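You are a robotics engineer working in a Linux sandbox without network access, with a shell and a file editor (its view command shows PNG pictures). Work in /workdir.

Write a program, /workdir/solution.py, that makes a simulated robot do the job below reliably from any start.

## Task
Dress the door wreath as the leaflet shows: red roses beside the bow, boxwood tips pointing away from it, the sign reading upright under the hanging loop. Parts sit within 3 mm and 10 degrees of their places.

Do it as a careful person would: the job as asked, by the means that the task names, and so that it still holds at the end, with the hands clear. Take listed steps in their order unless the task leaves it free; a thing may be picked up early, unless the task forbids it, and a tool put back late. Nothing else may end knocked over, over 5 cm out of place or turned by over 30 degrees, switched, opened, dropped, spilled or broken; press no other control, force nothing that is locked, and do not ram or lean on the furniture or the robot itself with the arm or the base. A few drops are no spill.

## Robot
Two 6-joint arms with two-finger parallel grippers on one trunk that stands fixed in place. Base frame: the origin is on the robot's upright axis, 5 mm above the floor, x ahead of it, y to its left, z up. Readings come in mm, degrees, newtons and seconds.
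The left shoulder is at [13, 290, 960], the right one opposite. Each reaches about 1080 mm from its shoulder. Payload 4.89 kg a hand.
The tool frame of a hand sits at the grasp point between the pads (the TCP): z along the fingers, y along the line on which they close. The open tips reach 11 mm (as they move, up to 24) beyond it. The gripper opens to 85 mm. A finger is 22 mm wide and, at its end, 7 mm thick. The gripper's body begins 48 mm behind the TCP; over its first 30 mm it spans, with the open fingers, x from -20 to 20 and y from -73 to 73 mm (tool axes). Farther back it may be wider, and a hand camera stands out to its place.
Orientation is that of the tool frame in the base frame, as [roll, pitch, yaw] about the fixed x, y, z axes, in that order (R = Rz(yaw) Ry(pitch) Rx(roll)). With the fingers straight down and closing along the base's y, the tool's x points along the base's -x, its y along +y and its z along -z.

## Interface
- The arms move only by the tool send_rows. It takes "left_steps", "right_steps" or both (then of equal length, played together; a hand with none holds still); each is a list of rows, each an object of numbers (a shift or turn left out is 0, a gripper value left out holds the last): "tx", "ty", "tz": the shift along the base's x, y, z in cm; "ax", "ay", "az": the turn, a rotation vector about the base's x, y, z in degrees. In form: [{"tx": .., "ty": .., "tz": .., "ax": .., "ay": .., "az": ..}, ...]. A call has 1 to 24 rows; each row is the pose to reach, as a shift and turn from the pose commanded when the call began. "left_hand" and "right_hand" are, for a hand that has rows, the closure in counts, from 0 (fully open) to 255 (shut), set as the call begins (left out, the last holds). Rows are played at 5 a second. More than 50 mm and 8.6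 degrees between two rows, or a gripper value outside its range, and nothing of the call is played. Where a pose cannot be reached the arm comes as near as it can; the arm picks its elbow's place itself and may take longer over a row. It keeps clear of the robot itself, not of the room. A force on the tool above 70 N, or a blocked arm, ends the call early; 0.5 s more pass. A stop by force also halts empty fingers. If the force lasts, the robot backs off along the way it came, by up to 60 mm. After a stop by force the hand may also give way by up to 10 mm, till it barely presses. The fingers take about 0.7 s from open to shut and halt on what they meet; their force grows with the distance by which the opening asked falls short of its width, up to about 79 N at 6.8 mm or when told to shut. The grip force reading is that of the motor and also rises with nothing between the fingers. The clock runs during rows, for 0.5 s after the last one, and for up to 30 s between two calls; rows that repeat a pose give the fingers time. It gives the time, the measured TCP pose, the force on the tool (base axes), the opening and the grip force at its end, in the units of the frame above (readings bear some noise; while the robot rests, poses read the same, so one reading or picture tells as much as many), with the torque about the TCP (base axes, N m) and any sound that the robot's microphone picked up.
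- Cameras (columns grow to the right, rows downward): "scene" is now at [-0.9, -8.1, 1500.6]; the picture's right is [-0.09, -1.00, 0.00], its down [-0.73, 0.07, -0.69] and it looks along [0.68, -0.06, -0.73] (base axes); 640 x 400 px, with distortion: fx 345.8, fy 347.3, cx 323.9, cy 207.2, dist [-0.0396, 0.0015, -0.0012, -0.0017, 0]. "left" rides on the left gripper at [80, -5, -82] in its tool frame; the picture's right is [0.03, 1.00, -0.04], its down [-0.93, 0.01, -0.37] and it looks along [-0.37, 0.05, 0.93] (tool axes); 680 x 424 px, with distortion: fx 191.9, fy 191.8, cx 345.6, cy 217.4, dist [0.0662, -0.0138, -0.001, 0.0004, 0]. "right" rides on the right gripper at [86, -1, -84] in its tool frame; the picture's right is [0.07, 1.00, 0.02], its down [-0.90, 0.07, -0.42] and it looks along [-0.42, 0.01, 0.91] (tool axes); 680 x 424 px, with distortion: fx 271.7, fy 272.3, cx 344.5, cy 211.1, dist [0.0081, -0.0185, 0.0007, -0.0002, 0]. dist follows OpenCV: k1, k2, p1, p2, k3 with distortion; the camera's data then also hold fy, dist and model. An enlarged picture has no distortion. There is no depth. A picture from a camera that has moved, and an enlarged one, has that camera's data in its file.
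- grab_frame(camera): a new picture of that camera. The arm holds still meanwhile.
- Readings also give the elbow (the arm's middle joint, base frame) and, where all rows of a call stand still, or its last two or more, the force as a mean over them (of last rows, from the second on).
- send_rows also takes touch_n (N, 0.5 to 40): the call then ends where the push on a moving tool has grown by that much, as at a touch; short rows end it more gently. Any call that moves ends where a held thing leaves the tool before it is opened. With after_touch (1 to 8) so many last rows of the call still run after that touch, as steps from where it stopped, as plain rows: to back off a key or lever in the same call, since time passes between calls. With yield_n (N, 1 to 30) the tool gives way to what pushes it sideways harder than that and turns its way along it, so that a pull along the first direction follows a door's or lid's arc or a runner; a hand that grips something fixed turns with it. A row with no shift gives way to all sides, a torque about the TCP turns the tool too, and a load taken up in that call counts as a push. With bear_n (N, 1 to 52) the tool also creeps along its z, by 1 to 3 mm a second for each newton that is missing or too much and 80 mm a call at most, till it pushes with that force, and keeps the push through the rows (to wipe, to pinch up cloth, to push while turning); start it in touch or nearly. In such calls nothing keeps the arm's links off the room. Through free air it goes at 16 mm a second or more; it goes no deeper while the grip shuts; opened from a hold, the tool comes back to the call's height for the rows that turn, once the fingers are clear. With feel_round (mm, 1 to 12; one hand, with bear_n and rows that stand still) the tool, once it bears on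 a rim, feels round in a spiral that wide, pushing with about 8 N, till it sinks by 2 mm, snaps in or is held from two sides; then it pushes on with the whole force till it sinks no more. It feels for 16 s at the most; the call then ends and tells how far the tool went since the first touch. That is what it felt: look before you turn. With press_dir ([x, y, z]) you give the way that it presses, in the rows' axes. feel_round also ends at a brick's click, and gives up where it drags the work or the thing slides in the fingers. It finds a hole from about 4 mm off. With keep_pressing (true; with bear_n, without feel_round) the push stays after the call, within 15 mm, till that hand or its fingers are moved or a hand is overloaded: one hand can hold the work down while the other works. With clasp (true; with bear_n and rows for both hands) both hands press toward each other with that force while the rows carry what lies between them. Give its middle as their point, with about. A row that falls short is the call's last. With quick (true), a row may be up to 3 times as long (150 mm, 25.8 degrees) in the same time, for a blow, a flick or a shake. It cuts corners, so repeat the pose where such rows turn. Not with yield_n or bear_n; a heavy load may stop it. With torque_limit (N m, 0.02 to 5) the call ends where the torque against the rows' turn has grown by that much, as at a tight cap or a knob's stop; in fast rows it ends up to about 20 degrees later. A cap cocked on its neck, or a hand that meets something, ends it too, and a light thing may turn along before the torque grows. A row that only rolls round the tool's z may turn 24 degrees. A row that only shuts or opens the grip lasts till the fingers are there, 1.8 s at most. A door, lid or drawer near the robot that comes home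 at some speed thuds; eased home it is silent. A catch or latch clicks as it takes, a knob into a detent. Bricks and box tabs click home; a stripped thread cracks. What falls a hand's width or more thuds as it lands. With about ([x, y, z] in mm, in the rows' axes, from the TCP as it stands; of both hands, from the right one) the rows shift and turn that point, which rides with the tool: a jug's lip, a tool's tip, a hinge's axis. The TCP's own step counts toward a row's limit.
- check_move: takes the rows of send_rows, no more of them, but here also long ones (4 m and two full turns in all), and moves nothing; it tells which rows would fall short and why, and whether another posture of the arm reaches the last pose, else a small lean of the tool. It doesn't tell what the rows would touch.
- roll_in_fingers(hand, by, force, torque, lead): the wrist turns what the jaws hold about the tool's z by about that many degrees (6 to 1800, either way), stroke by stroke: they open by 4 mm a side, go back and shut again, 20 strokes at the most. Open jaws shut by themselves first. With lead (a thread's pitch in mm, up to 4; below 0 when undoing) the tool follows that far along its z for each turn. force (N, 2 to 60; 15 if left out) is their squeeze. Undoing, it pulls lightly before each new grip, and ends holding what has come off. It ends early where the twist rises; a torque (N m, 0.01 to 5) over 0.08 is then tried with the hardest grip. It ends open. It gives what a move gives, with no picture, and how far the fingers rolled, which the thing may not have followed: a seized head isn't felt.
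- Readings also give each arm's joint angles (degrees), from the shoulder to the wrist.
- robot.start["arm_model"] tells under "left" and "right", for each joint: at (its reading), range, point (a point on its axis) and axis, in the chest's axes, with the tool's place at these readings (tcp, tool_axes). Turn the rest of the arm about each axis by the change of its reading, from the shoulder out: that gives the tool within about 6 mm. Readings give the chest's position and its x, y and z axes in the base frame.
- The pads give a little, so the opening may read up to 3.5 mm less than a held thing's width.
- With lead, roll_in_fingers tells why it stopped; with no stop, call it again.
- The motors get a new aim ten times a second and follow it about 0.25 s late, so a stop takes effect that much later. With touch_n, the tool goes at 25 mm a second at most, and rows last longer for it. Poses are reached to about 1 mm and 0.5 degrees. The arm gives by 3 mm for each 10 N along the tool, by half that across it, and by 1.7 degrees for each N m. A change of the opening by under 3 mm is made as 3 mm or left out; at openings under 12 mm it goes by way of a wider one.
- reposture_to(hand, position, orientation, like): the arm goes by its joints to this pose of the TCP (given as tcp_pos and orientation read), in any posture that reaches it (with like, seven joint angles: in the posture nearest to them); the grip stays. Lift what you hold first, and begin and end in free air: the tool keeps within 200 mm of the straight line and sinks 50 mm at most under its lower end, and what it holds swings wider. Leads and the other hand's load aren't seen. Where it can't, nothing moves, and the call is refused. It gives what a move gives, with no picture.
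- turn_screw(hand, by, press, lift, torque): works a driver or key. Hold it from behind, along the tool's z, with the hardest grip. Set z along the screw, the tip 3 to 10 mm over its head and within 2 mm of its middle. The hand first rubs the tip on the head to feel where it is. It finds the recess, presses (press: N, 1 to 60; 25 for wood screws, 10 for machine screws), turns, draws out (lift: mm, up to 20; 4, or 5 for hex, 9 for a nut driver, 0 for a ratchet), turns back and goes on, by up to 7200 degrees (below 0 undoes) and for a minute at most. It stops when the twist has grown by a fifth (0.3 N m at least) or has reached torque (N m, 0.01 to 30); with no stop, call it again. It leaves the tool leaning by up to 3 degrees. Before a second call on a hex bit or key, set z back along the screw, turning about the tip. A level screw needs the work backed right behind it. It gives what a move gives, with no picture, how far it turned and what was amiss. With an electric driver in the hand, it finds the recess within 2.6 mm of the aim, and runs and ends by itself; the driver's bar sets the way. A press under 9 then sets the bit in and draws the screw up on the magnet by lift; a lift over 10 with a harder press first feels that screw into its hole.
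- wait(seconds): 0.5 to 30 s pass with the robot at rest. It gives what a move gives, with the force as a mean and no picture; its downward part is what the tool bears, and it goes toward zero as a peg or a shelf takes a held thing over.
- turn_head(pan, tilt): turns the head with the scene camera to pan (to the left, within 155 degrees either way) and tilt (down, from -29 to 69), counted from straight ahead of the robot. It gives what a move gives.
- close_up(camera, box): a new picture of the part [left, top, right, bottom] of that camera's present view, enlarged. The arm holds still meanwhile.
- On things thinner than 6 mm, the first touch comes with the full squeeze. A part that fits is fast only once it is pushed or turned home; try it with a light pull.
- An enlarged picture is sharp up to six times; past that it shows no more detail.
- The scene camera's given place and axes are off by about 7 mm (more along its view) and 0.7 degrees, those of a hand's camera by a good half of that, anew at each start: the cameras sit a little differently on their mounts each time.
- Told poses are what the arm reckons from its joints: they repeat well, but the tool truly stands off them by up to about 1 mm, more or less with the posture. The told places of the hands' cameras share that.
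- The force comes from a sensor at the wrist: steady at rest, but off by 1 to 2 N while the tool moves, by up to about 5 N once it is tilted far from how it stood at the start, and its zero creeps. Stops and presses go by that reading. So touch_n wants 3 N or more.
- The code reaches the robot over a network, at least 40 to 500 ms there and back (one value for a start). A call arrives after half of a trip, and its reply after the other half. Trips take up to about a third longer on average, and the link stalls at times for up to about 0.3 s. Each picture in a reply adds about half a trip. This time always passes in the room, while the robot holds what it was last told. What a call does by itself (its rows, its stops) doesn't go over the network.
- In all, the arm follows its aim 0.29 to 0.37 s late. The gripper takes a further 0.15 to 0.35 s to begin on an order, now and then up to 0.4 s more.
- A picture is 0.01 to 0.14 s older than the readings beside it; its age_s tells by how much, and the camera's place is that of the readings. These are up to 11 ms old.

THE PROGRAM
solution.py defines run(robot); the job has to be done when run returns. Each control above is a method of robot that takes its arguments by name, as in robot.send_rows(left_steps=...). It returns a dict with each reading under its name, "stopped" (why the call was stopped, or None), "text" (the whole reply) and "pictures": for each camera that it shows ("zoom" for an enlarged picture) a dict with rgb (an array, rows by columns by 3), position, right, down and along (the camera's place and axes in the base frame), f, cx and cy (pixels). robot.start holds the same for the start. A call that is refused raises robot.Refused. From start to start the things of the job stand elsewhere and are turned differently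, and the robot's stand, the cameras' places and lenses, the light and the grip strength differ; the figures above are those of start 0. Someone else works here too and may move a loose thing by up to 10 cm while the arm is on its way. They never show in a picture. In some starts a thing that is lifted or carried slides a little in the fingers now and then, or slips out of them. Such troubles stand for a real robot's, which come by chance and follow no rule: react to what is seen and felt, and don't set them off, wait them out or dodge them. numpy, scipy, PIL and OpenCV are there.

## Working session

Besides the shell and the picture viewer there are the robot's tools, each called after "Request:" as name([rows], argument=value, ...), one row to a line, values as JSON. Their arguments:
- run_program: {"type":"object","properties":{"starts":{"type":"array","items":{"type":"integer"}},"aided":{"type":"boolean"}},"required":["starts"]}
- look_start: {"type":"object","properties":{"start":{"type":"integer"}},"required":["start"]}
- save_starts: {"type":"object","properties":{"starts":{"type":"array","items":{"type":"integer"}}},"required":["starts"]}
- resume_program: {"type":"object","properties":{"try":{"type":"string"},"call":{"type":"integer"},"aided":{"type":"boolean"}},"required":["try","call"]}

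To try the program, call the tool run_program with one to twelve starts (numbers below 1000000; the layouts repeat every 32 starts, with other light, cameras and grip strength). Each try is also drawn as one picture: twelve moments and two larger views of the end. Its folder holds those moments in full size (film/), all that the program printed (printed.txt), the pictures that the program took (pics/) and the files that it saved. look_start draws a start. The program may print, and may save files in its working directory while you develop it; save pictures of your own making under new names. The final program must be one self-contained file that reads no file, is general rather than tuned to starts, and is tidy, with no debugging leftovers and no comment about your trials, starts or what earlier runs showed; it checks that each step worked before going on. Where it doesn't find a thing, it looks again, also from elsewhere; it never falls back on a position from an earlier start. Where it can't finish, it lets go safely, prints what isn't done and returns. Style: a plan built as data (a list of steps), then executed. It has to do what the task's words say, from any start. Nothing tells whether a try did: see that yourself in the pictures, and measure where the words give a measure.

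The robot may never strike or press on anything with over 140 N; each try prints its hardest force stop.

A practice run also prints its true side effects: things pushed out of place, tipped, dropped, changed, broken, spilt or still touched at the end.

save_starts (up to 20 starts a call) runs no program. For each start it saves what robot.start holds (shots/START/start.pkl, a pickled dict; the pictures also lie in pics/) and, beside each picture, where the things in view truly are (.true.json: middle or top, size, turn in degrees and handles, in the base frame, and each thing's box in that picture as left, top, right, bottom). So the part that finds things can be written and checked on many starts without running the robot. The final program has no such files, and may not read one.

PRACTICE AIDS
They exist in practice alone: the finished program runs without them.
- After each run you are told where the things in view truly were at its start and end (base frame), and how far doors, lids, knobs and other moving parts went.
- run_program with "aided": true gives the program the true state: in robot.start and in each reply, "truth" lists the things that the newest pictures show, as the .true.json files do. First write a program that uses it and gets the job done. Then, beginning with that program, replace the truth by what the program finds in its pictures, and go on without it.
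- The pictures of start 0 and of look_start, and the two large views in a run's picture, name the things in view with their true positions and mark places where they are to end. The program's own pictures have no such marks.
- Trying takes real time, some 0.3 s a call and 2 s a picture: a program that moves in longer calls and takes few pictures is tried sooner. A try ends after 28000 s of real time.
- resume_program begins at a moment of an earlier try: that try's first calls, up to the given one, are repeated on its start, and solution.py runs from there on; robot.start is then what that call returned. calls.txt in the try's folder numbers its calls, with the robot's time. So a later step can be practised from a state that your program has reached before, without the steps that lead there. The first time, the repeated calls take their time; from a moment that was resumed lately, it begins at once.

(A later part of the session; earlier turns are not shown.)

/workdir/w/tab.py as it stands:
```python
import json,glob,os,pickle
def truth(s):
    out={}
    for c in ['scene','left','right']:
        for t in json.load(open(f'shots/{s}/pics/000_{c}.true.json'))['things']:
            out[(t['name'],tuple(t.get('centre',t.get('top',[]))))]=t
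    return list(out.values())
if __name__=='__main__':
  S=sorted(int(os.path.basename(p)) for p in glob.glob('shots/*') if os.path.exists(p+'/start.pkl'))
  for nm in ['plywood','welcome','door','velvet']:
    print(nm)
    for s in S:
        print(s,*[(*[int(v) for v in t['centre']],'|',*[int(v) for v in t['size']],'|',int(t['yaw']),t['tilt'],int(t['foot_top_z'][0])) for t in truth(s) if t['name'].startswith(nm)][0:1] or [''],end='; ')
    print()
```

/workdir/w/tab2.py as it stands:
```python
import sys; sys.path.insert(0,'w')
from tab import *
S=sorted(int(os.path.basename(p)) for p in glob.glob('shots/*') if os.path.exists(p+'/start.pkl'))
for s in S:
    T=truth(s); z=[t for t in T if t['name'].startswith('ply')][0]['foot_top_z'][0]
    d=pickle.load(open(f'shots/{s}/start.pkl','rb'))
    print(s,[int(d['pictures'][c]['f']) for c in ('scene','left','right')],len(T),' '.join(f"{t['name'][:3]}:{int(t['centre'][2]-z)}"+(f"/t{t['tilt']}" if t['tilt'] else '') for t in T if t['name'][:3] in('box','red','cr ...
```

Request:
run_program(starts=[0], aided=true)

```text
start 0: the program ran to its end; ended at 10 s after 14 calls; force stops 0; side effects: none; picture: runs/004_start0/film.png
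truly, at the start (base frame, mm): plywood wreath frame middle [774.0, -117.0, 750.0], turned -48.0 degrees; boxwood pick middle [812.0, -364.0, 758.0], turned -128.0 degrees; boxwood pick middle [591.0, -3.0, 763.0], turned 42.0 degrees; boxwood pick middle [916.0, -300.0, 763.0], turned 134.0 degrees; boxwood pick middle [653.0, 53.0, 763.0], turned 42.0 degrees; red felt rose middle [1098.0, -341.0, 752.0], turned -72.0 degrees; red felt rose middle [714.0, 185.0, 763.0], turned 42.0 degrees; cream felt rose middle [1003.0, -194.0, 761.0], turned 71.0 degrees; cream felt rose middle [704.0, 98.0, 761.0], turned -81.0 degrees; berry pick middle [840.0, -440.0, 753.0], turned 132.0 degrees; berry pick middle [1015.0, -377.0, 763.0], turned 63.0 degrees; velvet bow pick middle [940.0, -399.0, 763.0], turned 44.0 degrees; welcome sign middle [591.0, 138.0, 757.0], turned 36.0 degrees; left pick board middle [631.0, 98.0, 746.0], turned -48.0 degrees; right pick board middle [955.0, -308.0, 746.0], turned -46.0 degrees
truly, at the end (base frame, mm): plywood wreath frame middle [774.0, -117.0, 750.0], turned -48.0 degrees; boxwood pick middle [812.0, -364.0, 758.0], turned -128.0 degrees; boxwood pick middle [591.0, -3.0, 763.0], turned 42.0 degrees; boxwood pick middle [916.0, -300.0, 763.0], turned 134.0 degrees; boxwood pick middle [653.0, 53.0, 763.0], turned 42.0 degrees; red felt rose middle [1098.0, -341.0, 752.0], turned -72.0 degrees; red felt rose middle [714.0, 185.0, 763.0], turned 42.0 degrees; cream felt rose middle [1003.0, -194.0, 761.0], turned 71.0 degrees; cream felt rose middle [704.0, 98.0, 761.0], turned -81.0 degrees; berry pick middle [840.0, -440.0, 753.0], turned 132.0 degrees; berry pick middle [1015.0, -377.0, 763.0], turned 63.0 degrees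; velvet bow pick middle [940.0, -399.0, 763.0], turned 44.0 degrees; welcome sign middle [591.0, 138.0, 757.0], turned 36.0 degrees
eath frame', 'centre': [774.0, -117.0, 750.0], 'size': [257.0, 288.0, 31.0], 'yaw': -48.0, 'tilt': 0, 'foot_top_z': [735.0, 766.0]}, {'name': 'boxwood pick', 'centre': [812.0, -364.0, 758.0], 'size': [63.0, 47.0, 39.0], 'yaw': -128.0, 'tilt': 36, 'foot_top_z': [724.0, 793.0]}]
clock: 2.8
left_tcp_pos: [450.3, 449.6, 1100.5]
left_orientation: [-179.9, 0.1, -179.9]
left_ft_force: [-0.3, 0.5, -0.2]
left_ft_torque: [-0.06, -0.06, -0.02]
left_width: 85.1
left_grasp_force: 0.1
left_joint angles: [-24.4, -16.9, 0.0, 110.5, 93.6, 89.9, -24.3]
left_elbow: [-50.0, 362.9, 1366.9]
right_tcp_pos: [649.8, -369.3, 1021.8]
right_orientation: [-180.0, 0.1, 179.9]
right_ft_force: [0.5, 0.3, 0.4]
right_ft_torque: [-0.05, 0.07, 0.01]
right_width: 85.1
right_grasp_force: 0.1
right_joint angles: [-8.2, 13.6, 0.0, 92.6, 106.2, 90.0, -8.1]
right_elbow: [160.0, -427.0, 1373.0]
left joints allow a turn about the tool's z of: [150.0, -200.0]
chest position: [-0.0, -0.0, 960.0]
chest axes: [[1.0, 0.0001, 0.0], [-0.0001, 1.0, 0.0], [0.0, 0.0, 1.0]]
head pan, tilt: [-5.4, 46.8]
dict_keys(['stopped', 'text', 'clock', 'left_tcp_pos', 'left_orientation', 'left_ft_force', 'left_ft_torque', 'left_width', 'left_grasp_force', 'left_joint angles', 'left_elbow', 'right_tcp_pos', 'right_orientation', 'right_ft_force', 'right_ft_torque', 'right_width', 'right_grasp_force', 'right_joint angles', 'right_elbow', "left joints allow a turn about the tool's z of", 'chest position', 'chest axes', 'head pan, tilt', 'truth', 'pictures']) dict_keys([])
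taken dict_keys(['stopped', 'text', 'taken', 'truth', 'pictures'])
3.39 times; it has an f, cx and cy of its own {'position': array([-9.0000e-01, -8.1000e+00,  1.5006e+03]), 'right': array([-0.0942, -0.9956,  0.    ]), 'down': array([-0.7252,  0.0686, -0.6851]), 'along': array([ 0.682 , -0.0645, -0.7285]), 'f': 1173.8, 'cx': 520.1, 'cy': 478.5, 'age_s': 0.108, 'rgb': (397, 640, 3)}
[230, 60, 290, 120] (397, 640, 3) 2259.6 739.6 964.7 [ 0.682  -0.0645 -0.7285] None
[260, 50, 330, 110] (397, 640, 3) 2262.8 509.4 1031.5 [ 0.682  -0.0645 -0.7285] None
[230, 110, 290, 190] (397, 640, 3) 1713.2 637.3 481.3 [ 0.682  -0.0645 -0.7285] None
[260, 90, 330, 160] (397, 640, 3) 1954.9 483.3 662.2 [ 0.682  -0.0645 -0.7285] None
[0, 0, 640, 400] (397, 640, 3) 326.5 322.1 204.8 [ 0.682  -0.0645 -0.7285] None
[300, 150, 320, 170] (397, 640, 3) 5051.2 522.8 885.0 [ 0.682  -0.0645 -0.7285] None
[300, 100, 340, 300] (397, 640, 3) 686.5 327.6 212.5 [ 0.682  -0.0645 -0.7285] None
```

```bash
cd /workdir; ls -R runs/004_start0 | head -70; cat runs/004_start0/calls.txt
```

```text
runs/004_start0:
000_scene.pkl
001_leaflet.pkl
002_ring.pkl
003_lb.pkl
004_rb.pkl
005_z.pkl
006_z.pkl
007_z.pkl
008_z.pkl
009_z.pkl
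010_z.pkl
011_z.pkl
calls.txt
film
film.png
pics
printed.txt
solution.py

runs/004_start0/film:
00_0s.png
01_0s.png
02_5s.png
03_5s.png
04_5s.png
05_5s.png
06_5s.png
07_5s.png
08_5s.png
09_5s.png
10_10s.png
11_10s.png

runs/004_start0/pics:
000_left.json
000_left.png
000_right.json
000_right.png
000_scene.json
000_scene.png
004_scene.json
004_scene.png
005_zoom.json
005_zoom.png
006_zoom.json
006_zoom.png
007_zoom.json
007_zoom.png
008_zoom.json
008_zoom.png
009_zoom.json
009_zoom.png
010_zoom.json
010_zoom.png
011_zoom.json
011_zoom.png
012_zoom.json
012_zoom.png
013_zoom.json
013_zoom.png
014_zoom.json
014_zoom.png
015_zoom.json
015_zoom.png
1 2.8 s send_rows
2 5.2 s send_rows
3 5.4 s grab_frame
4 5.8 s close_up
5 6.3 s close_up
6 6.7 s close_up
7 7.1 s close_up
8 7.5 s close_up
9 8.0 s close_up
10 8.4 s close_up
11 8.8 s close_up
12 9.3 s close_up
13 9.7 s close_up
14 10.1 s close_up
```

View /workdir/runs/004_start0/film.png

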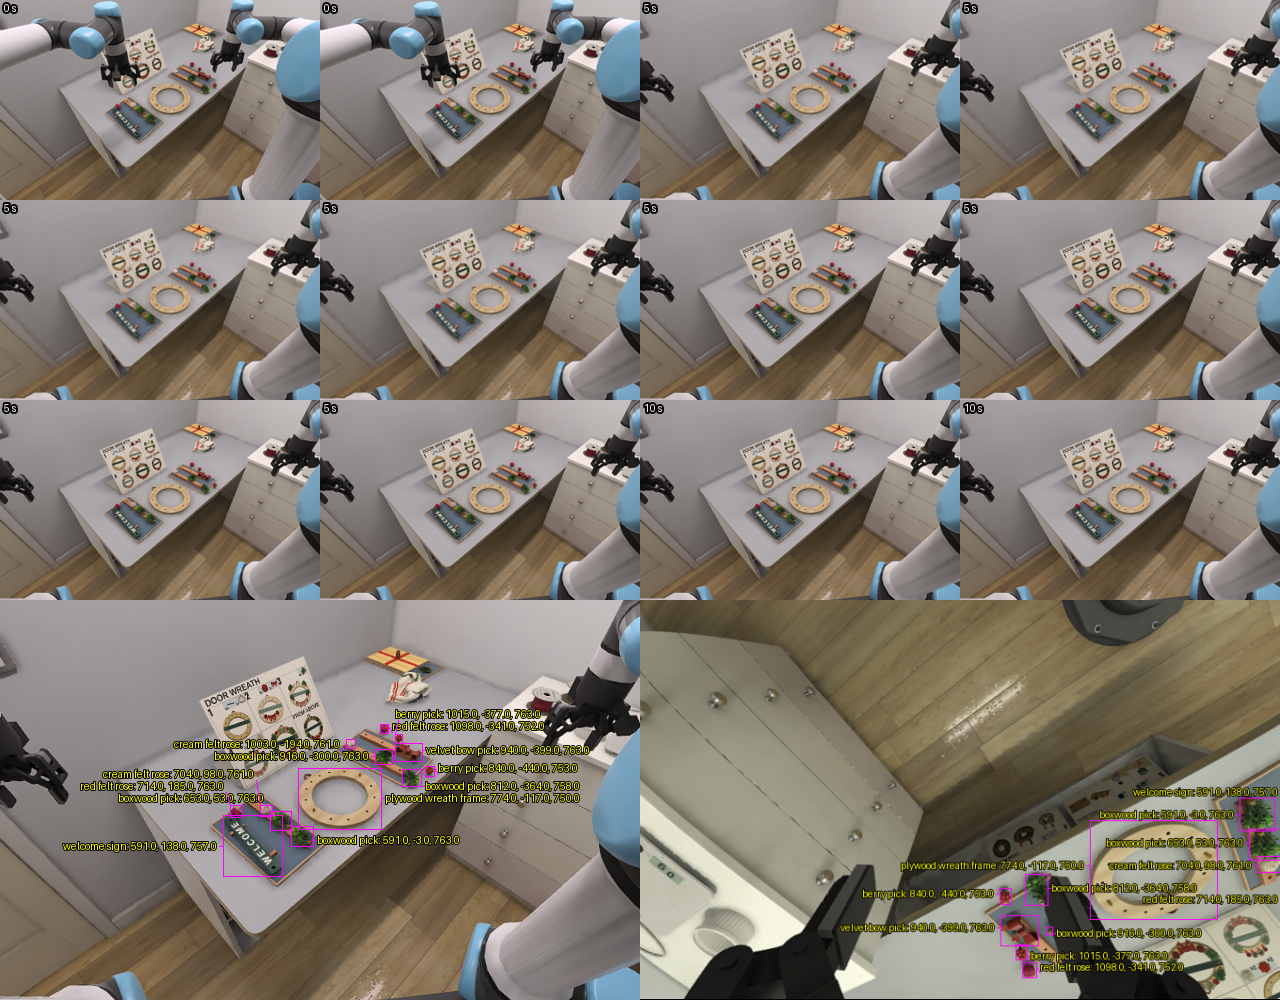

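```bash
cd /workdir; cat > w/tile.py <<'E'
import cv2,numpy as np,sys,pickle
def load(f):
    if f.endswith('.pkl'):
        d=pickle.load(open(f,'rb')); d=d.get('pictures',d)
        return list(d.values())[-1]['rgb'][:,:,::-1].copy()
    return cv2.imread(f)
def tile(out,ims,n=3,w=640,labels=None):
    h=int(round(w*ims[0].shape[0]/ims[0].shape[1]))
    ims=[cv2.resize(i,(w,h),interpolation=cv2.INTER_AREA if i.shape[1]>w else cv2.INTER_CUBIC) for i in ims]
    if labels:
        for i,l in zip(ims,labels): cv2.putText(i,str(l),(3,12),0,.42,(0,0,0),3);cv2.putText(i,str(l),(3,12),0,.42,(0,255,255),1)
    while len(ims)%n: ims.append(ims[0]*0)
    cv2.imwrite(out,np.vstack([np.hstack(ims[i:i+n]) for i in range(0,len(ims),n)]))
if __name__=='__main__':
    F=sys.argv[4:]
    tile(sys.argv[1],[load(f) for f in F],int(sys.argv[2]),int(sys.argv[3]),[f.split('/')[-1][:-4] for f in F])
E
python3 w/tile.py w/a.png 2 900 runs/004_start0/00[1-4]*.pkl
```

```text
(no output)
```

View /workdir/w/a.png

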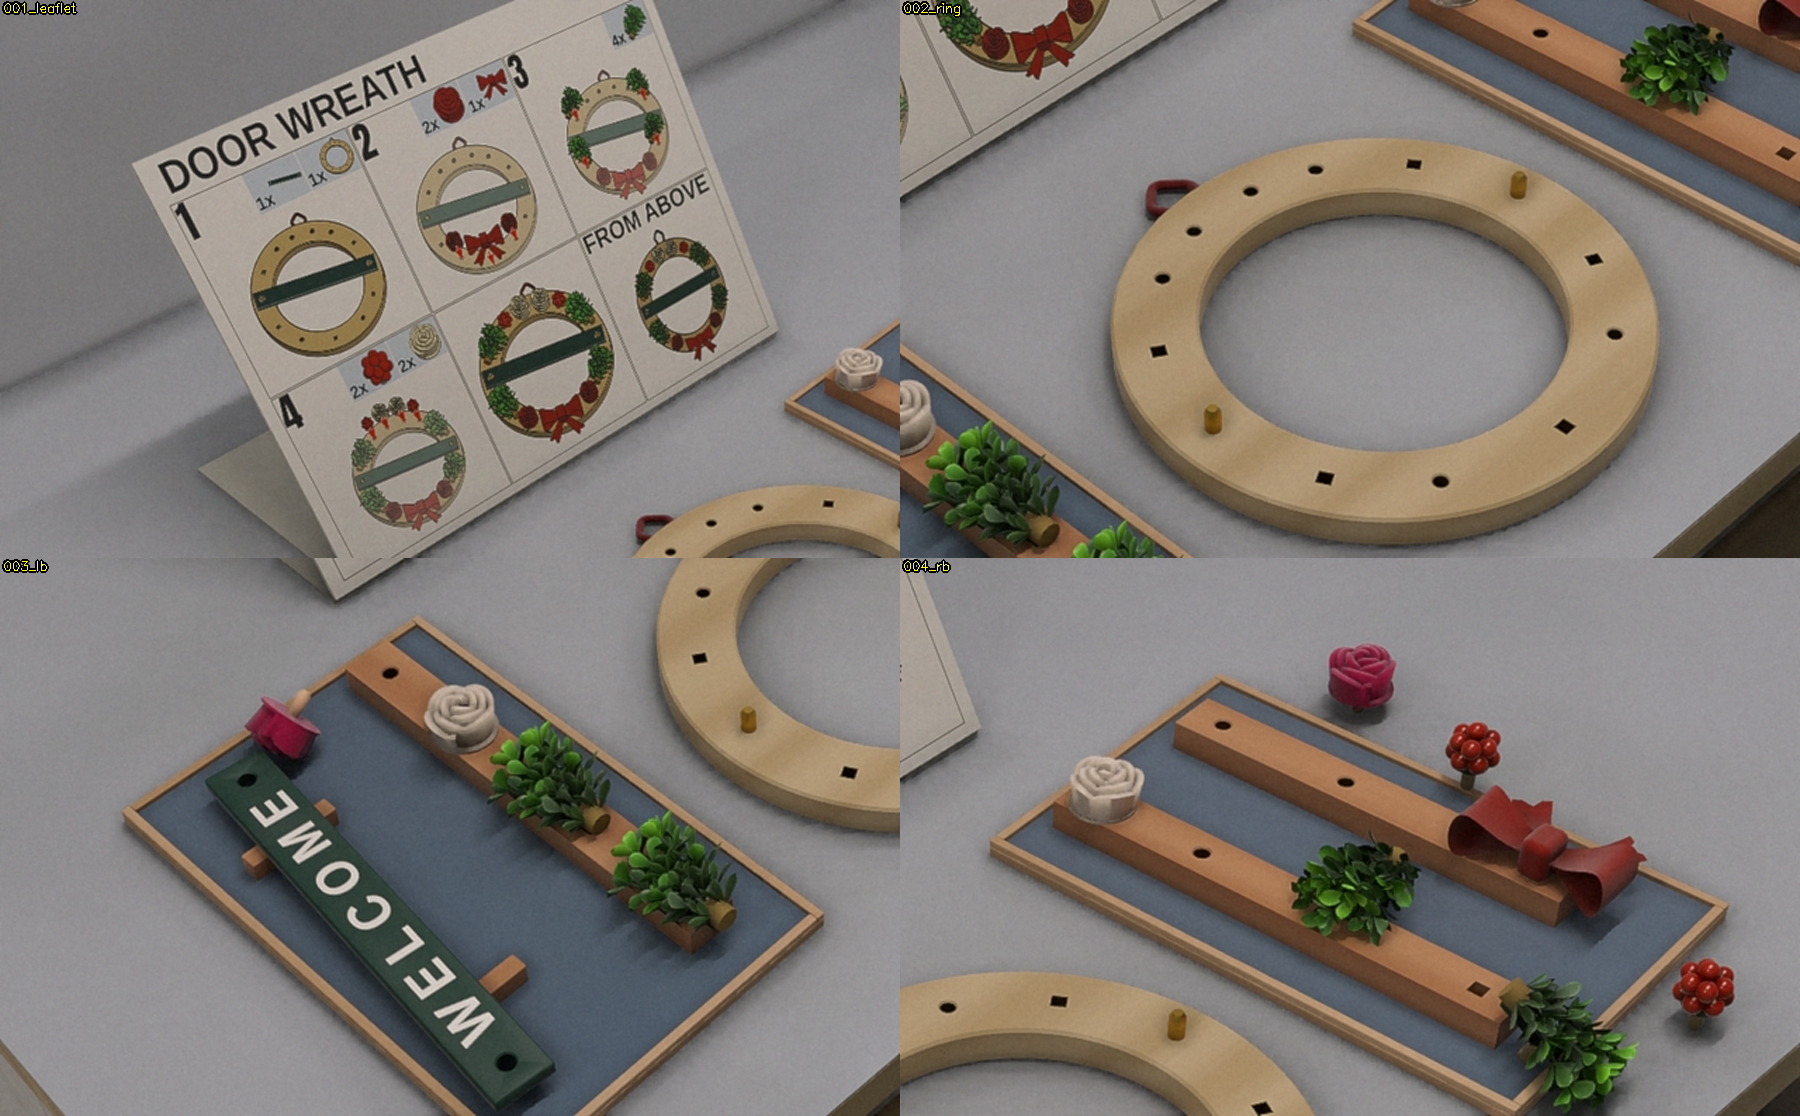

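```bash
cd /workdir; python3 -c "import torch" ; python3 -c "import numba"; python3 -c "import matplotlib; print('mpl')"; which gcc g++; free -g; df -h . | tail -1
cat > w/lib1.py <<'E'
import numpy as np, pickle, cv2
from scipy.spatial.transform import Rotation as Rot
def rot(ax,a): return Rot.from_euler(ax,a,degrees=True).as_matrix()
def unit(v): v=np.asarray(v,float); return v/np.linalg.norm(v,axis=-1,keepdims=True)
def pose(R=np.eye(3),p=(0,0,0)):
    R=np.asarray(R,float);p=np.asarray(p,float)
    T=np.zeros(np.broadcast_shapes(R.shape[:-2],p.shape[:-1])+(4,4));T[...,:3,:3]=R;T[...,:3,3]=p;T[...,3,3]=1;return T
inv=np.linalg.inv
DOWN=np.diag([-1.,1,-1])
SIDE={'left':1,'right':-1}
def fk(h,q):
    q=np.atleast_2d(q); s=SIDE[h]; r=np.radians(q)
    H=Rot.from_euler('z',q[:,:1],degrees=True).as_matrix()
    w=np.stack([425*np.sin(r[:,1])+392.2*np.sin(r[:,1]+r[:,2])+100*np.cos(r[:,3]),np.full(len(q),-s*134.),425*np.cos(r[:,1])+392.2*np.cos(r[:,1]+r[:,2])-100*np.sin(r[:,3])],1)
    R=H@rot('YXZ',q[:,3:])@DOWN
    return pose(R,np.array([60,420*s,960])+np.einsum('nij,nj->ni',H,w)+242*R[:,:,2])
def ik(h,T):
    T=T.reshape(-1,4,4); s=SIDE[h]
    w=T[:,:3,3]-242*T[:,:3,2]-np.array([60,420*s,960]); d=np.maximum(np.hypot(w[:,0],w[:,1]),135)
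    psi=np.arctan2(w[:,1],w[:,0])+s*np.arcsin(134/d)
    M=Rot.from_euler('z',-psi[:,None]).as_matrix()@T[:,:3,:3]@DOWN
    phi=np.arctan2(M[:,0,2],M[:,2,2]);be=-np.arcsin(np.clip(M[:,1,2],-1,1));ga=np.arctan2(M[:,1,0],M[:,1,1])
    x=np.sqrt(d*d-134**2)-100*np.cos(phi);z=w[:,2]+100*np.sin(phi)
    el=np.arccos(np.clip((x*x+z*z-425**2-392.2**2)/(2*425*392.2),-1,1))
    sh=np.arctan2(x,z)-np.arctan2(392.2*np.sin(el),425+392.2*np.cos(el))
    q=np.degrees(np.stack([psi,sh,el,phi,be,ga],1))
    q5=q[:,1]+q[:,2]-q[:,3]
    ok=(q[:,2]>18)&(q[:,2]<150)&(abs(q[:,4])<68)&(abs(q[:,5])<170)&(q5>-30)&(q5<260)
    return q,ok
def proj(c,P):
    d=np.array(P,float)-c['position']; z=d@c['along']; x=d@c['right']/z; y=d@c['down']/z
    k=c.get('dist',[0]*5); r=x*x+y*y; g=1+k[0]*r+k[1]*r*r
    return np.array([c['cx']+c['f']*x*g,c['cy']+c.get('fy',c['f'])*y*g]),z
def campose(c): return pose(np.stack([c['right'],c['down'],c['along']],1),c['position'])
class Bot:
    def __init__(s,robot,start=None):
        s.r=robot; s.last=robot.start; s.n=0
        if 'left_tcp_pos' not in s.last: s.last=robot.wait(seconds=0.5)
        s.cams={c:(robot.start['pictures'].get(c) or robot.grab_frame(camera=c)['pictures'][c]) for c in('left','right','scene')}
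        s.mount={h:inv(s.T(h))@campose(s.cams[h]) for h in SIDE}
    def T(s,h): return pose(rot('xyz',s.last[h+'_orientation']),s.last[h+'_tcp_pos'])
    def play(s,h,path,grip=None,**kw):
        ref=s.T(h)
        for i in range(0,len(path),24):
            P=path[i:i+24]
            rows=[dict(zip(('tx','ty','tz','ax','ay','az'),map(float,[*((T[:3,3]-ref[:3,3])/10),*Rot.from_matrix(T[:3,:3]@ref[:3,:3].T).as_rotvec(degrees=True)]))) for T in P]
            a={h+'_steps':rows}
            if grip is not None:a[h+'_hand']=int(grip)
            s.last=s.r.send_rows(**a,**kw); ref=P[-1]
            if s.last['stopped']: print('stopped',s.last['stopped']); break
        return s.last
    def line(s,h,T,step=40,hold=1,**kw):
        A=s.T(h); d=T[:3,3]-A[:3,3]; w=Rot.from_matrix(T[:3,:3]@A[:3,:3].T).as_rotvec(degrees=True)
        n=int(max(1,np.ceil(np.linalg.norm(d)/step),np.ceil(np.linalg.norm(w)/8)))
        t=np.r_[np.arange(1,n+1)/n,[1]*hold][:,None]
        return s.play(h,pose(Rot.from_rotvec(w*t,degrees=True).as_matrix()@A[:3,:3],A[:3,3]+d*t),**kw)
    def go(s,h,T,**kw):
        a=ik(h,s.T(h))[0][0]; b,ok=ik(h,T); b=b[0]
        assert ok[0],b
        for n in range(1,200):
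            P=fk(h,a+(b-a)*np.linspace(0,1,n+1)[:,None])
            if np.linalg.norm(np.diff(P[:,:3,3],axis=0),axis=1).max()<45 and np.degrees(Rot.from_matrix(P[1:,:3,:3]@P[:-1,:3,:3].transpose(0,2,1)).magnitude().max())<7.2:break
        r=s.play(h,np.concatenate([P[1:],P[-1:]]),**kw)
        e=np.linalg.norm(s.T(h)[:3,3]-T[:3,3])
        if e>2: print('off',e,r['text'])
        return r
    def grip(s,h,c,n=6,**kw): return s.play(h,np.array([s.T(h)]*n),grip=c,**kw)
    def save(s,name,r):
        r=dict(r); r['T']={h:s.T(h) for h in SIDE}; r['w']={h:s.last[h+'_width'] for h in SIDE}
        pickle.dump(r,open(f'{s.n:03d}_{name}.pkl','wb')); s.n+=1
        return r
    def zoom(s,cam,P,rad,name):
        b=dict(s.cams[cam])
        if cam!='scene':
            C=s.T(cam)@s.mount[cam]; b.update(position=C[:3,3],right=C[:3,0],down=C[:3,1],along=C[:3,2])
        u,z=proj(b,P); r=rad*b['f']/z
        H,W=b['rgb'].shape[:2]
        box=[max(0,u[0]-r),max(0,u[1]-r),min(W,u[0]+r),min(H,u[1]+r)]
        r=dict(s.r.close_up(camera=cam,box=[int(v) for v in box])); r['cam']=cam
        return s.save(name,r)
    def view(s,h,P,dist,az,off,yaw=None,lead=10):
        d=rot('z',az)@rot('y',off)@np.array([0,0,1.])
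        Ts=[]
        for y in (np.arange(0,360,10) if yaw is None else [yaw]):
            Rc=rot('z',az)@rot('y',off)@rot('z',y-az)@np.array([[0,1,0],[1,0,0],[0,0,-1.]])@rot('x',-lead)
            Ts.append(pose(Rc,P+dist*d)@inv(s.mount[h]))
        Ts=np.array(Ts); Ts[:,:3,:3]=Rot.from_matrix(Ts[:,:3,:3]).as_matrix(); q,ok=ik(h,Ts); q0=ik(h,s.T(h))[0][0]
        ok&=Ts[:,2,3]>P[2]+55
        if not ok.any(): return None
        c=abs(q-q0).max(1)+1e6*~ok
        return Ts[c.argmin()]
E
cat w/lib1.py - > solution.py <<'E'
def run(robot):
    b=Bot(robot)
    park={'left':pose(DOWN,[450,400,1100]),'right':pose(DOWN,[450,-450,1100])}
    for h in park: print(ik(h,b.T(h)),b.last[h+'_joint angles']); b.go(h,park[h])
    ring=np.array([762,-127,750.])
    for h in park:
        base=np.degrees(np.arctan2(420*SIDE[h]-ring[1],60-ring[0]))
        for az,off,yaw,dist in [(0,20,0,260),(50,30,90,230),(-50,30,-90,230),(0,35,150,230),(0,35,-150,200),(0,45,0,220),(0,10,0,180),(60,35,0,200),(-60,35,0,200)]:
            T=b.view(h,ring,dist,base+az,off,base+180+yaw)
            if T is None: print('no',h,az,off,yaw); continue
            b.go(h,T); b.zoom(h,ring,140,'ring_'+h)
        b.go(h,park[h])
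    for h,nm,P in [('left','box',[591,-3,765]),('left','red',[714,185,765]),('right','box',[812,-364,760]),('right','bow',[940,-399,768]),('right','berry',[840,-440,755])]:
        P=np.array(P,float)
        base=np.degrees(np.arctan2(420*SIDE[h]-P[1],60-P[0]))
        for az,off in [(0,0),(80,40),(0,50),(-80,40)]:
            T=b.view(h,P,190,base+az,off)
            if T is None: print('no',h,az,off); continue
            b.go(h,T); b.zoom(h,P,45,nm+'_'+h)
    print(b.last['text'])
E
```

```text
               total        used        free      shared  buff/cache   available
Mem:               3           0           3           0           0           3
Swap:              0           0           0
/dev/vda        252G  1.5G   80G   2% /
Traceback (most recent call last):
  File "<string>", line 1, in <module>
    import torch
ModuleNotFoundError: No module named 'torch'
Traceback (most recent call last):
  File "<string>", line 1, in <module>
    import numba
ModuleNotFoundError: No module named 'numba'
Traceback (most recent call last):
  File "<string>", line 1, in <module>
    import matplotlib; print('mpl')
    ^^^^^^^^^^^^^^^^^
ModuleNotFoundError: No module named 'matplotlib'
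which: no gcc in (/usr/local/sbin:/usr/local/bin:/usr/sbin:/usr/bin:/sbin:/bin)
which: no g++ in (/usr/local/sbin:/usr/local/bin:/usr/sbin:/usr/bin:/sbin:/bin)
```

Request:
run_program(starts=[0], aided=true)

```text
start 0: the program ran to its end; ended at 173 s after 77 calls; force stops 0; side effects: none; picture: runs/005_start0/film.png
truly, at the start (base frame, mm): plywood wreath frame middle [774.0, -117.0, 750.0], turned -48.0 degrees; boxwood pick middle [812.0, -364.0, 758.0], turned -128.0 degrees; boxwood pick middle [591.0, -3.0, 763.0], turned 42.0 degrees; boxwood pick middle [916.0, -300.0, 763.0], turned 134.0 degrees; boxwood pick middle [653.0, 53.0, 763.0], turned 42.0 degrees; red felt rose middle [1098.0, -341.0, 752.0], turned -72.0 degrees; red felt rose middle [714.0, 185.0, 763.0], turned 42.0 degrees; cream felt rose middle [1003.0, -194.0, 761.0], turned 71.0 degrees; cream felt rose middle [704.0, 98.0, 761.0], turned -81.0 degrees; berry pick middle [840.0, -440.0, 753.0], turned 132.0 degrees; berry pick middle [1015.0, -377.0, 763.0], turned 63.0 degrees; velvet bow pick middle [940.0, -399.0, 763.0], turned 44.0 degrees; welcome sign middle [591.0, 138.0, 757.0], turned 36.0 degrees; left pick board middle [631.0, 98.0, 746.0], turned -48.0 degrees; right pick board middle [955.0, -308.0, 746.0], turned -46.0 degrees
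truly, at the end (base frame, mm): plywood wreath frame middle [775.0, -119.0, 750.0], turned -48.0 degrees; boxwood pick middle [812.0, -364.0, 758.0], turned -128.0 degrees; boxwood pick middle [615.0, -25.0, 763.0], turned 38.0 degrees; boxwood pick middle [916.0, -300.0, 763.0], turned 134.0 degrees; boxwood pick middle [682.0, 26.0, 763.0], turned 27.0 degrees; red felt rose middle [1098.0, -341.0, 752.0], turned -72.0 degrees; red felt rose middle [750.0, 155.0, 763.0], turned 38.0 degrees; cream felt rose middle [1003.0, -194.0, 761.0], turned 71.0 degrees; cream felt rose middle [735.0, 68.0, 761.0], turned -85.0 degrees; berry pick middle [840.0, -440.0, 753.0], turned 132.0 degrees; berry pick middle [1015.0, -377.0, 763.0], turned 63.0 degrees; velvet bow pick middle [940.0, -399.0, 763.0], turned 44.0 degrees; welcome sign middle [624.0, 117.0, 757.0], turned 32.0 degrees; right pick board middle [955.0, -308.0, 746.0], turned -46.0 degrees; left pick board middle [662.0, 73.0, 746.0], turned -52.0 degrees; door wreath leaflet middle [1033.0, 76.0, 867.0], turned -49.0 degrees
(array([[-2.00059479e+01,  1.20227296e+01,  8.98928518e+01,
        -2.41204421e-15, -6.58910101e-15,  2.01059479e+01]]), array([ True])) [20.0, 12.1, 0.0, 89.8, 101.9, 90.0, 20.1]
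(array([[-8.15993493e+00,  1.36020724e+01,  9.25765544e+01,
        -9.95929128e-16, -6.94567020e-15,  8.15993493e+00]]), array([ True])) [-8.2, 13.6, 0.0, 92.6, 106.3, 90.0, -8.1]
no left 0 10 0
no left 60 35 0
no left -60 35 0
no right 0 35 -150
clock: 172.0
left_tcp_pos: [757.2, 202.7, 868.0]
left_orientation: [-152.0, 20.3, 120.3]
left_ft_force: [-0.1, -0.7, 0.3]
left_ft_torque: [0.12, 0.01, -0.05]
left_width: 85.1
left_grasp_force: 0.0
left_joint angles: [-2.9, 44.9, 0.0, 69.4, 95.8, 60.8, -72.6]
left_elbow: [360.1, 427.9, 1260.9]
right_tcp_pos: [881.3, -408.8, 849.6]
right_orientation: [-150.9, 13.1, 145.2]
right_ft_force: [2.4, -1.8, 0.8]
right_ft_torque: [0.24, 0.28, -0.22]
right_width: 85.1
right_grasp_force: 0.0
right_joint angles: [0.1, 60.7, 0.0, 43.9, 96.9, 120.8, 40.4]
right_elbow: [431.1, -413.1, 1167.9]
right joints allow a turn about the tool's z of: [130.0, -210.0]
chest position: [-0.0, -0.0, 960.0]
chest axes: [[1.0, 0.0001, 0.0], [-0.0001, 1.0, 0.0], [0.0, 0.0, 1.0]]
head pan, tilt: [-5.4, 46.8]
```

```bash
cd /workdir; python3 w/tile.py w/a.png 5 380 runs/005_start0/*ring*.pkl; python3 - <<'E'
import sys,glob; sys.path.insert(0,'w')
from tile import *
F=sorted(f for f in glob.glob('runs/005_start0/*.pkl') if 'ring' not in f)
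ims=[load(f) for f in F]; print(ims[0].shape)
tile('w/b.png',[i[:,i.shape[1]//2-230:i.shape[1]//2+230] for i in ims],5,390,[f.split('/')[-1] for f in F])
E
```

```text
(423, 680, 3)
```

View /workdir/w/a.png

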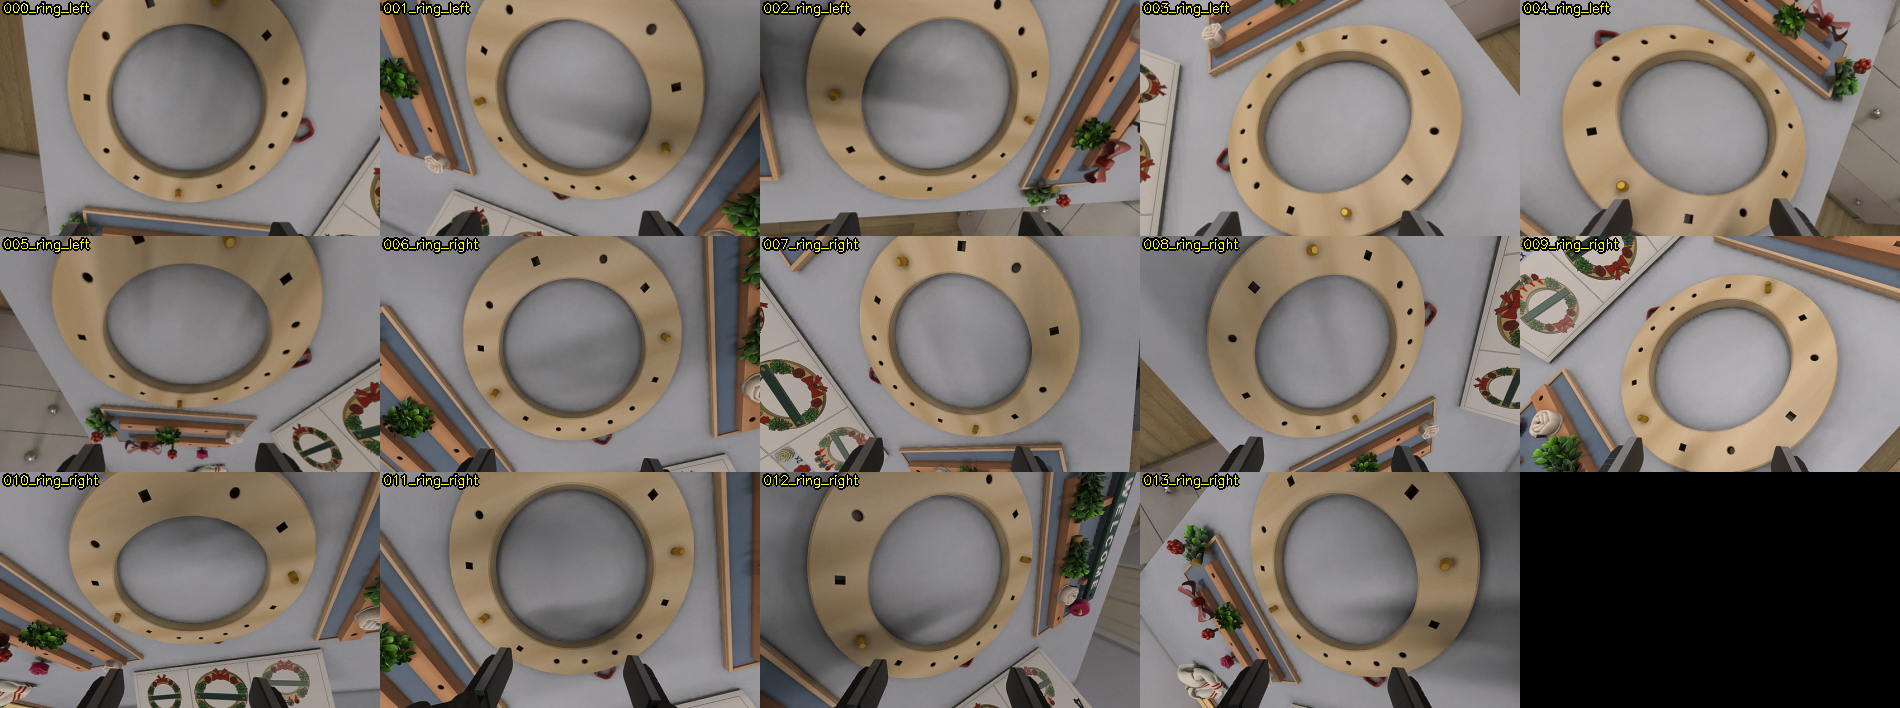

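View /workdir/w/b.png

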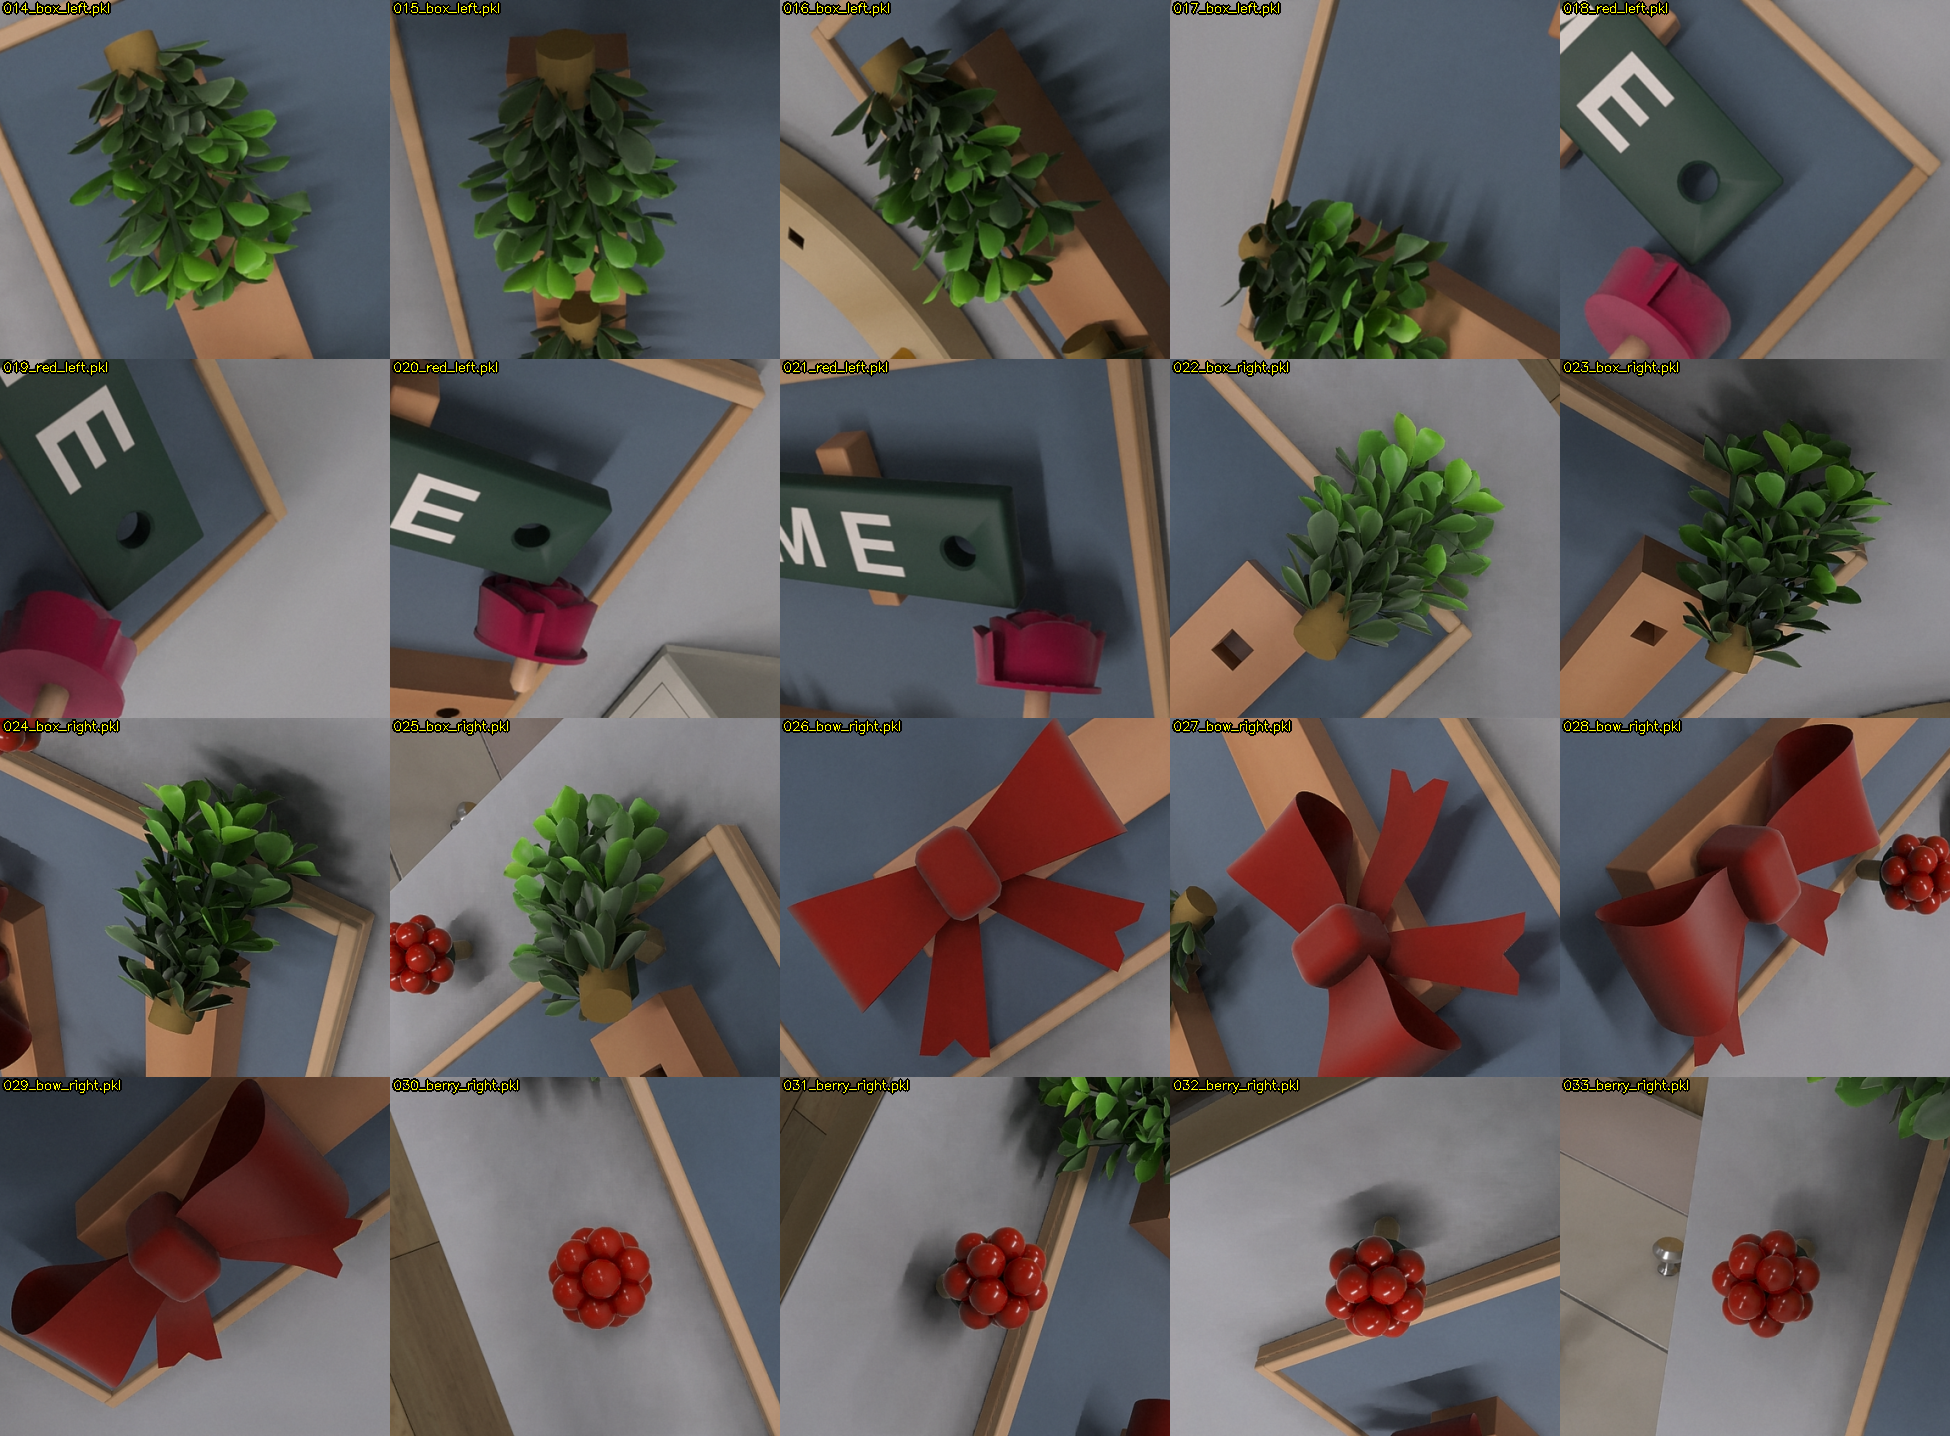

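```bash
cd /workdir; python3 - <<'E'
import sys,glob; sys.path.insert(0,'w')
from lib1 import *
np.set_printoptions(precision=0,suppress=True)
A,B=[pickle.load(open(f'runs/005_start0/0{i}_box_left.pkl','rb'))['T']['left'] for i in(15,16)]
a,b=ik('left',A)[0][0],ik('left',B)[0][0]
for T in fk('left',a+(b-a)*np.linspace(0,1,7)[:,None]):
    print((T@[0,46,11,1])[:3],(T@[0,-46,11,1])[:3])
E
```

```text
[558.  26. 868.] [614. -47. 869.]
[568.  40. 839.] [618. -36. 846.]
[578.  53. 818.] [620. -27. 834.]
[586.  63. 806.] [619. -18. 833.]
[592.  73. 802.] [613.  -8. 840.]
[594.  83. 808.] [602.   4. 856.]
[592.  92. 823.] [585.  18. 877.]
```

```bash
cd /workdir; python3 - <<'E'
import sys,glob; sys.path.insert(0,'w')
from lib1 import *
np.set_printoptions(precision=0,suppress=True)
A,B=[pickle.load(open(f'runs/005_start0/0{i}_box_left.pkl','rb'))['T']['left'] for i in(16,17)]
a,b=ik('left',A)[0][0],ik('left',B)[0][0]
for T in fk('left',a+(b-a)*np.linspace(0,1,7)[:,None]):
    print((T@[0,46,11,1])[:3],(T@[0,-46,11,1])[:3])
E
```

```text
[592.  92. 823.] [585.  18. 877.]
[629.  83. 798.] [616.   6. 847.]
[656.  73. 781.] [637.  -3. 827.]
[676.  65. 772.] [650. -10. 819.]
[686.  57. 772.] [655. -13. 823.]
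[690.  50. 781.] [655. -15. 837.]
[686.  43. 800.] [650. -14. 862.]
```

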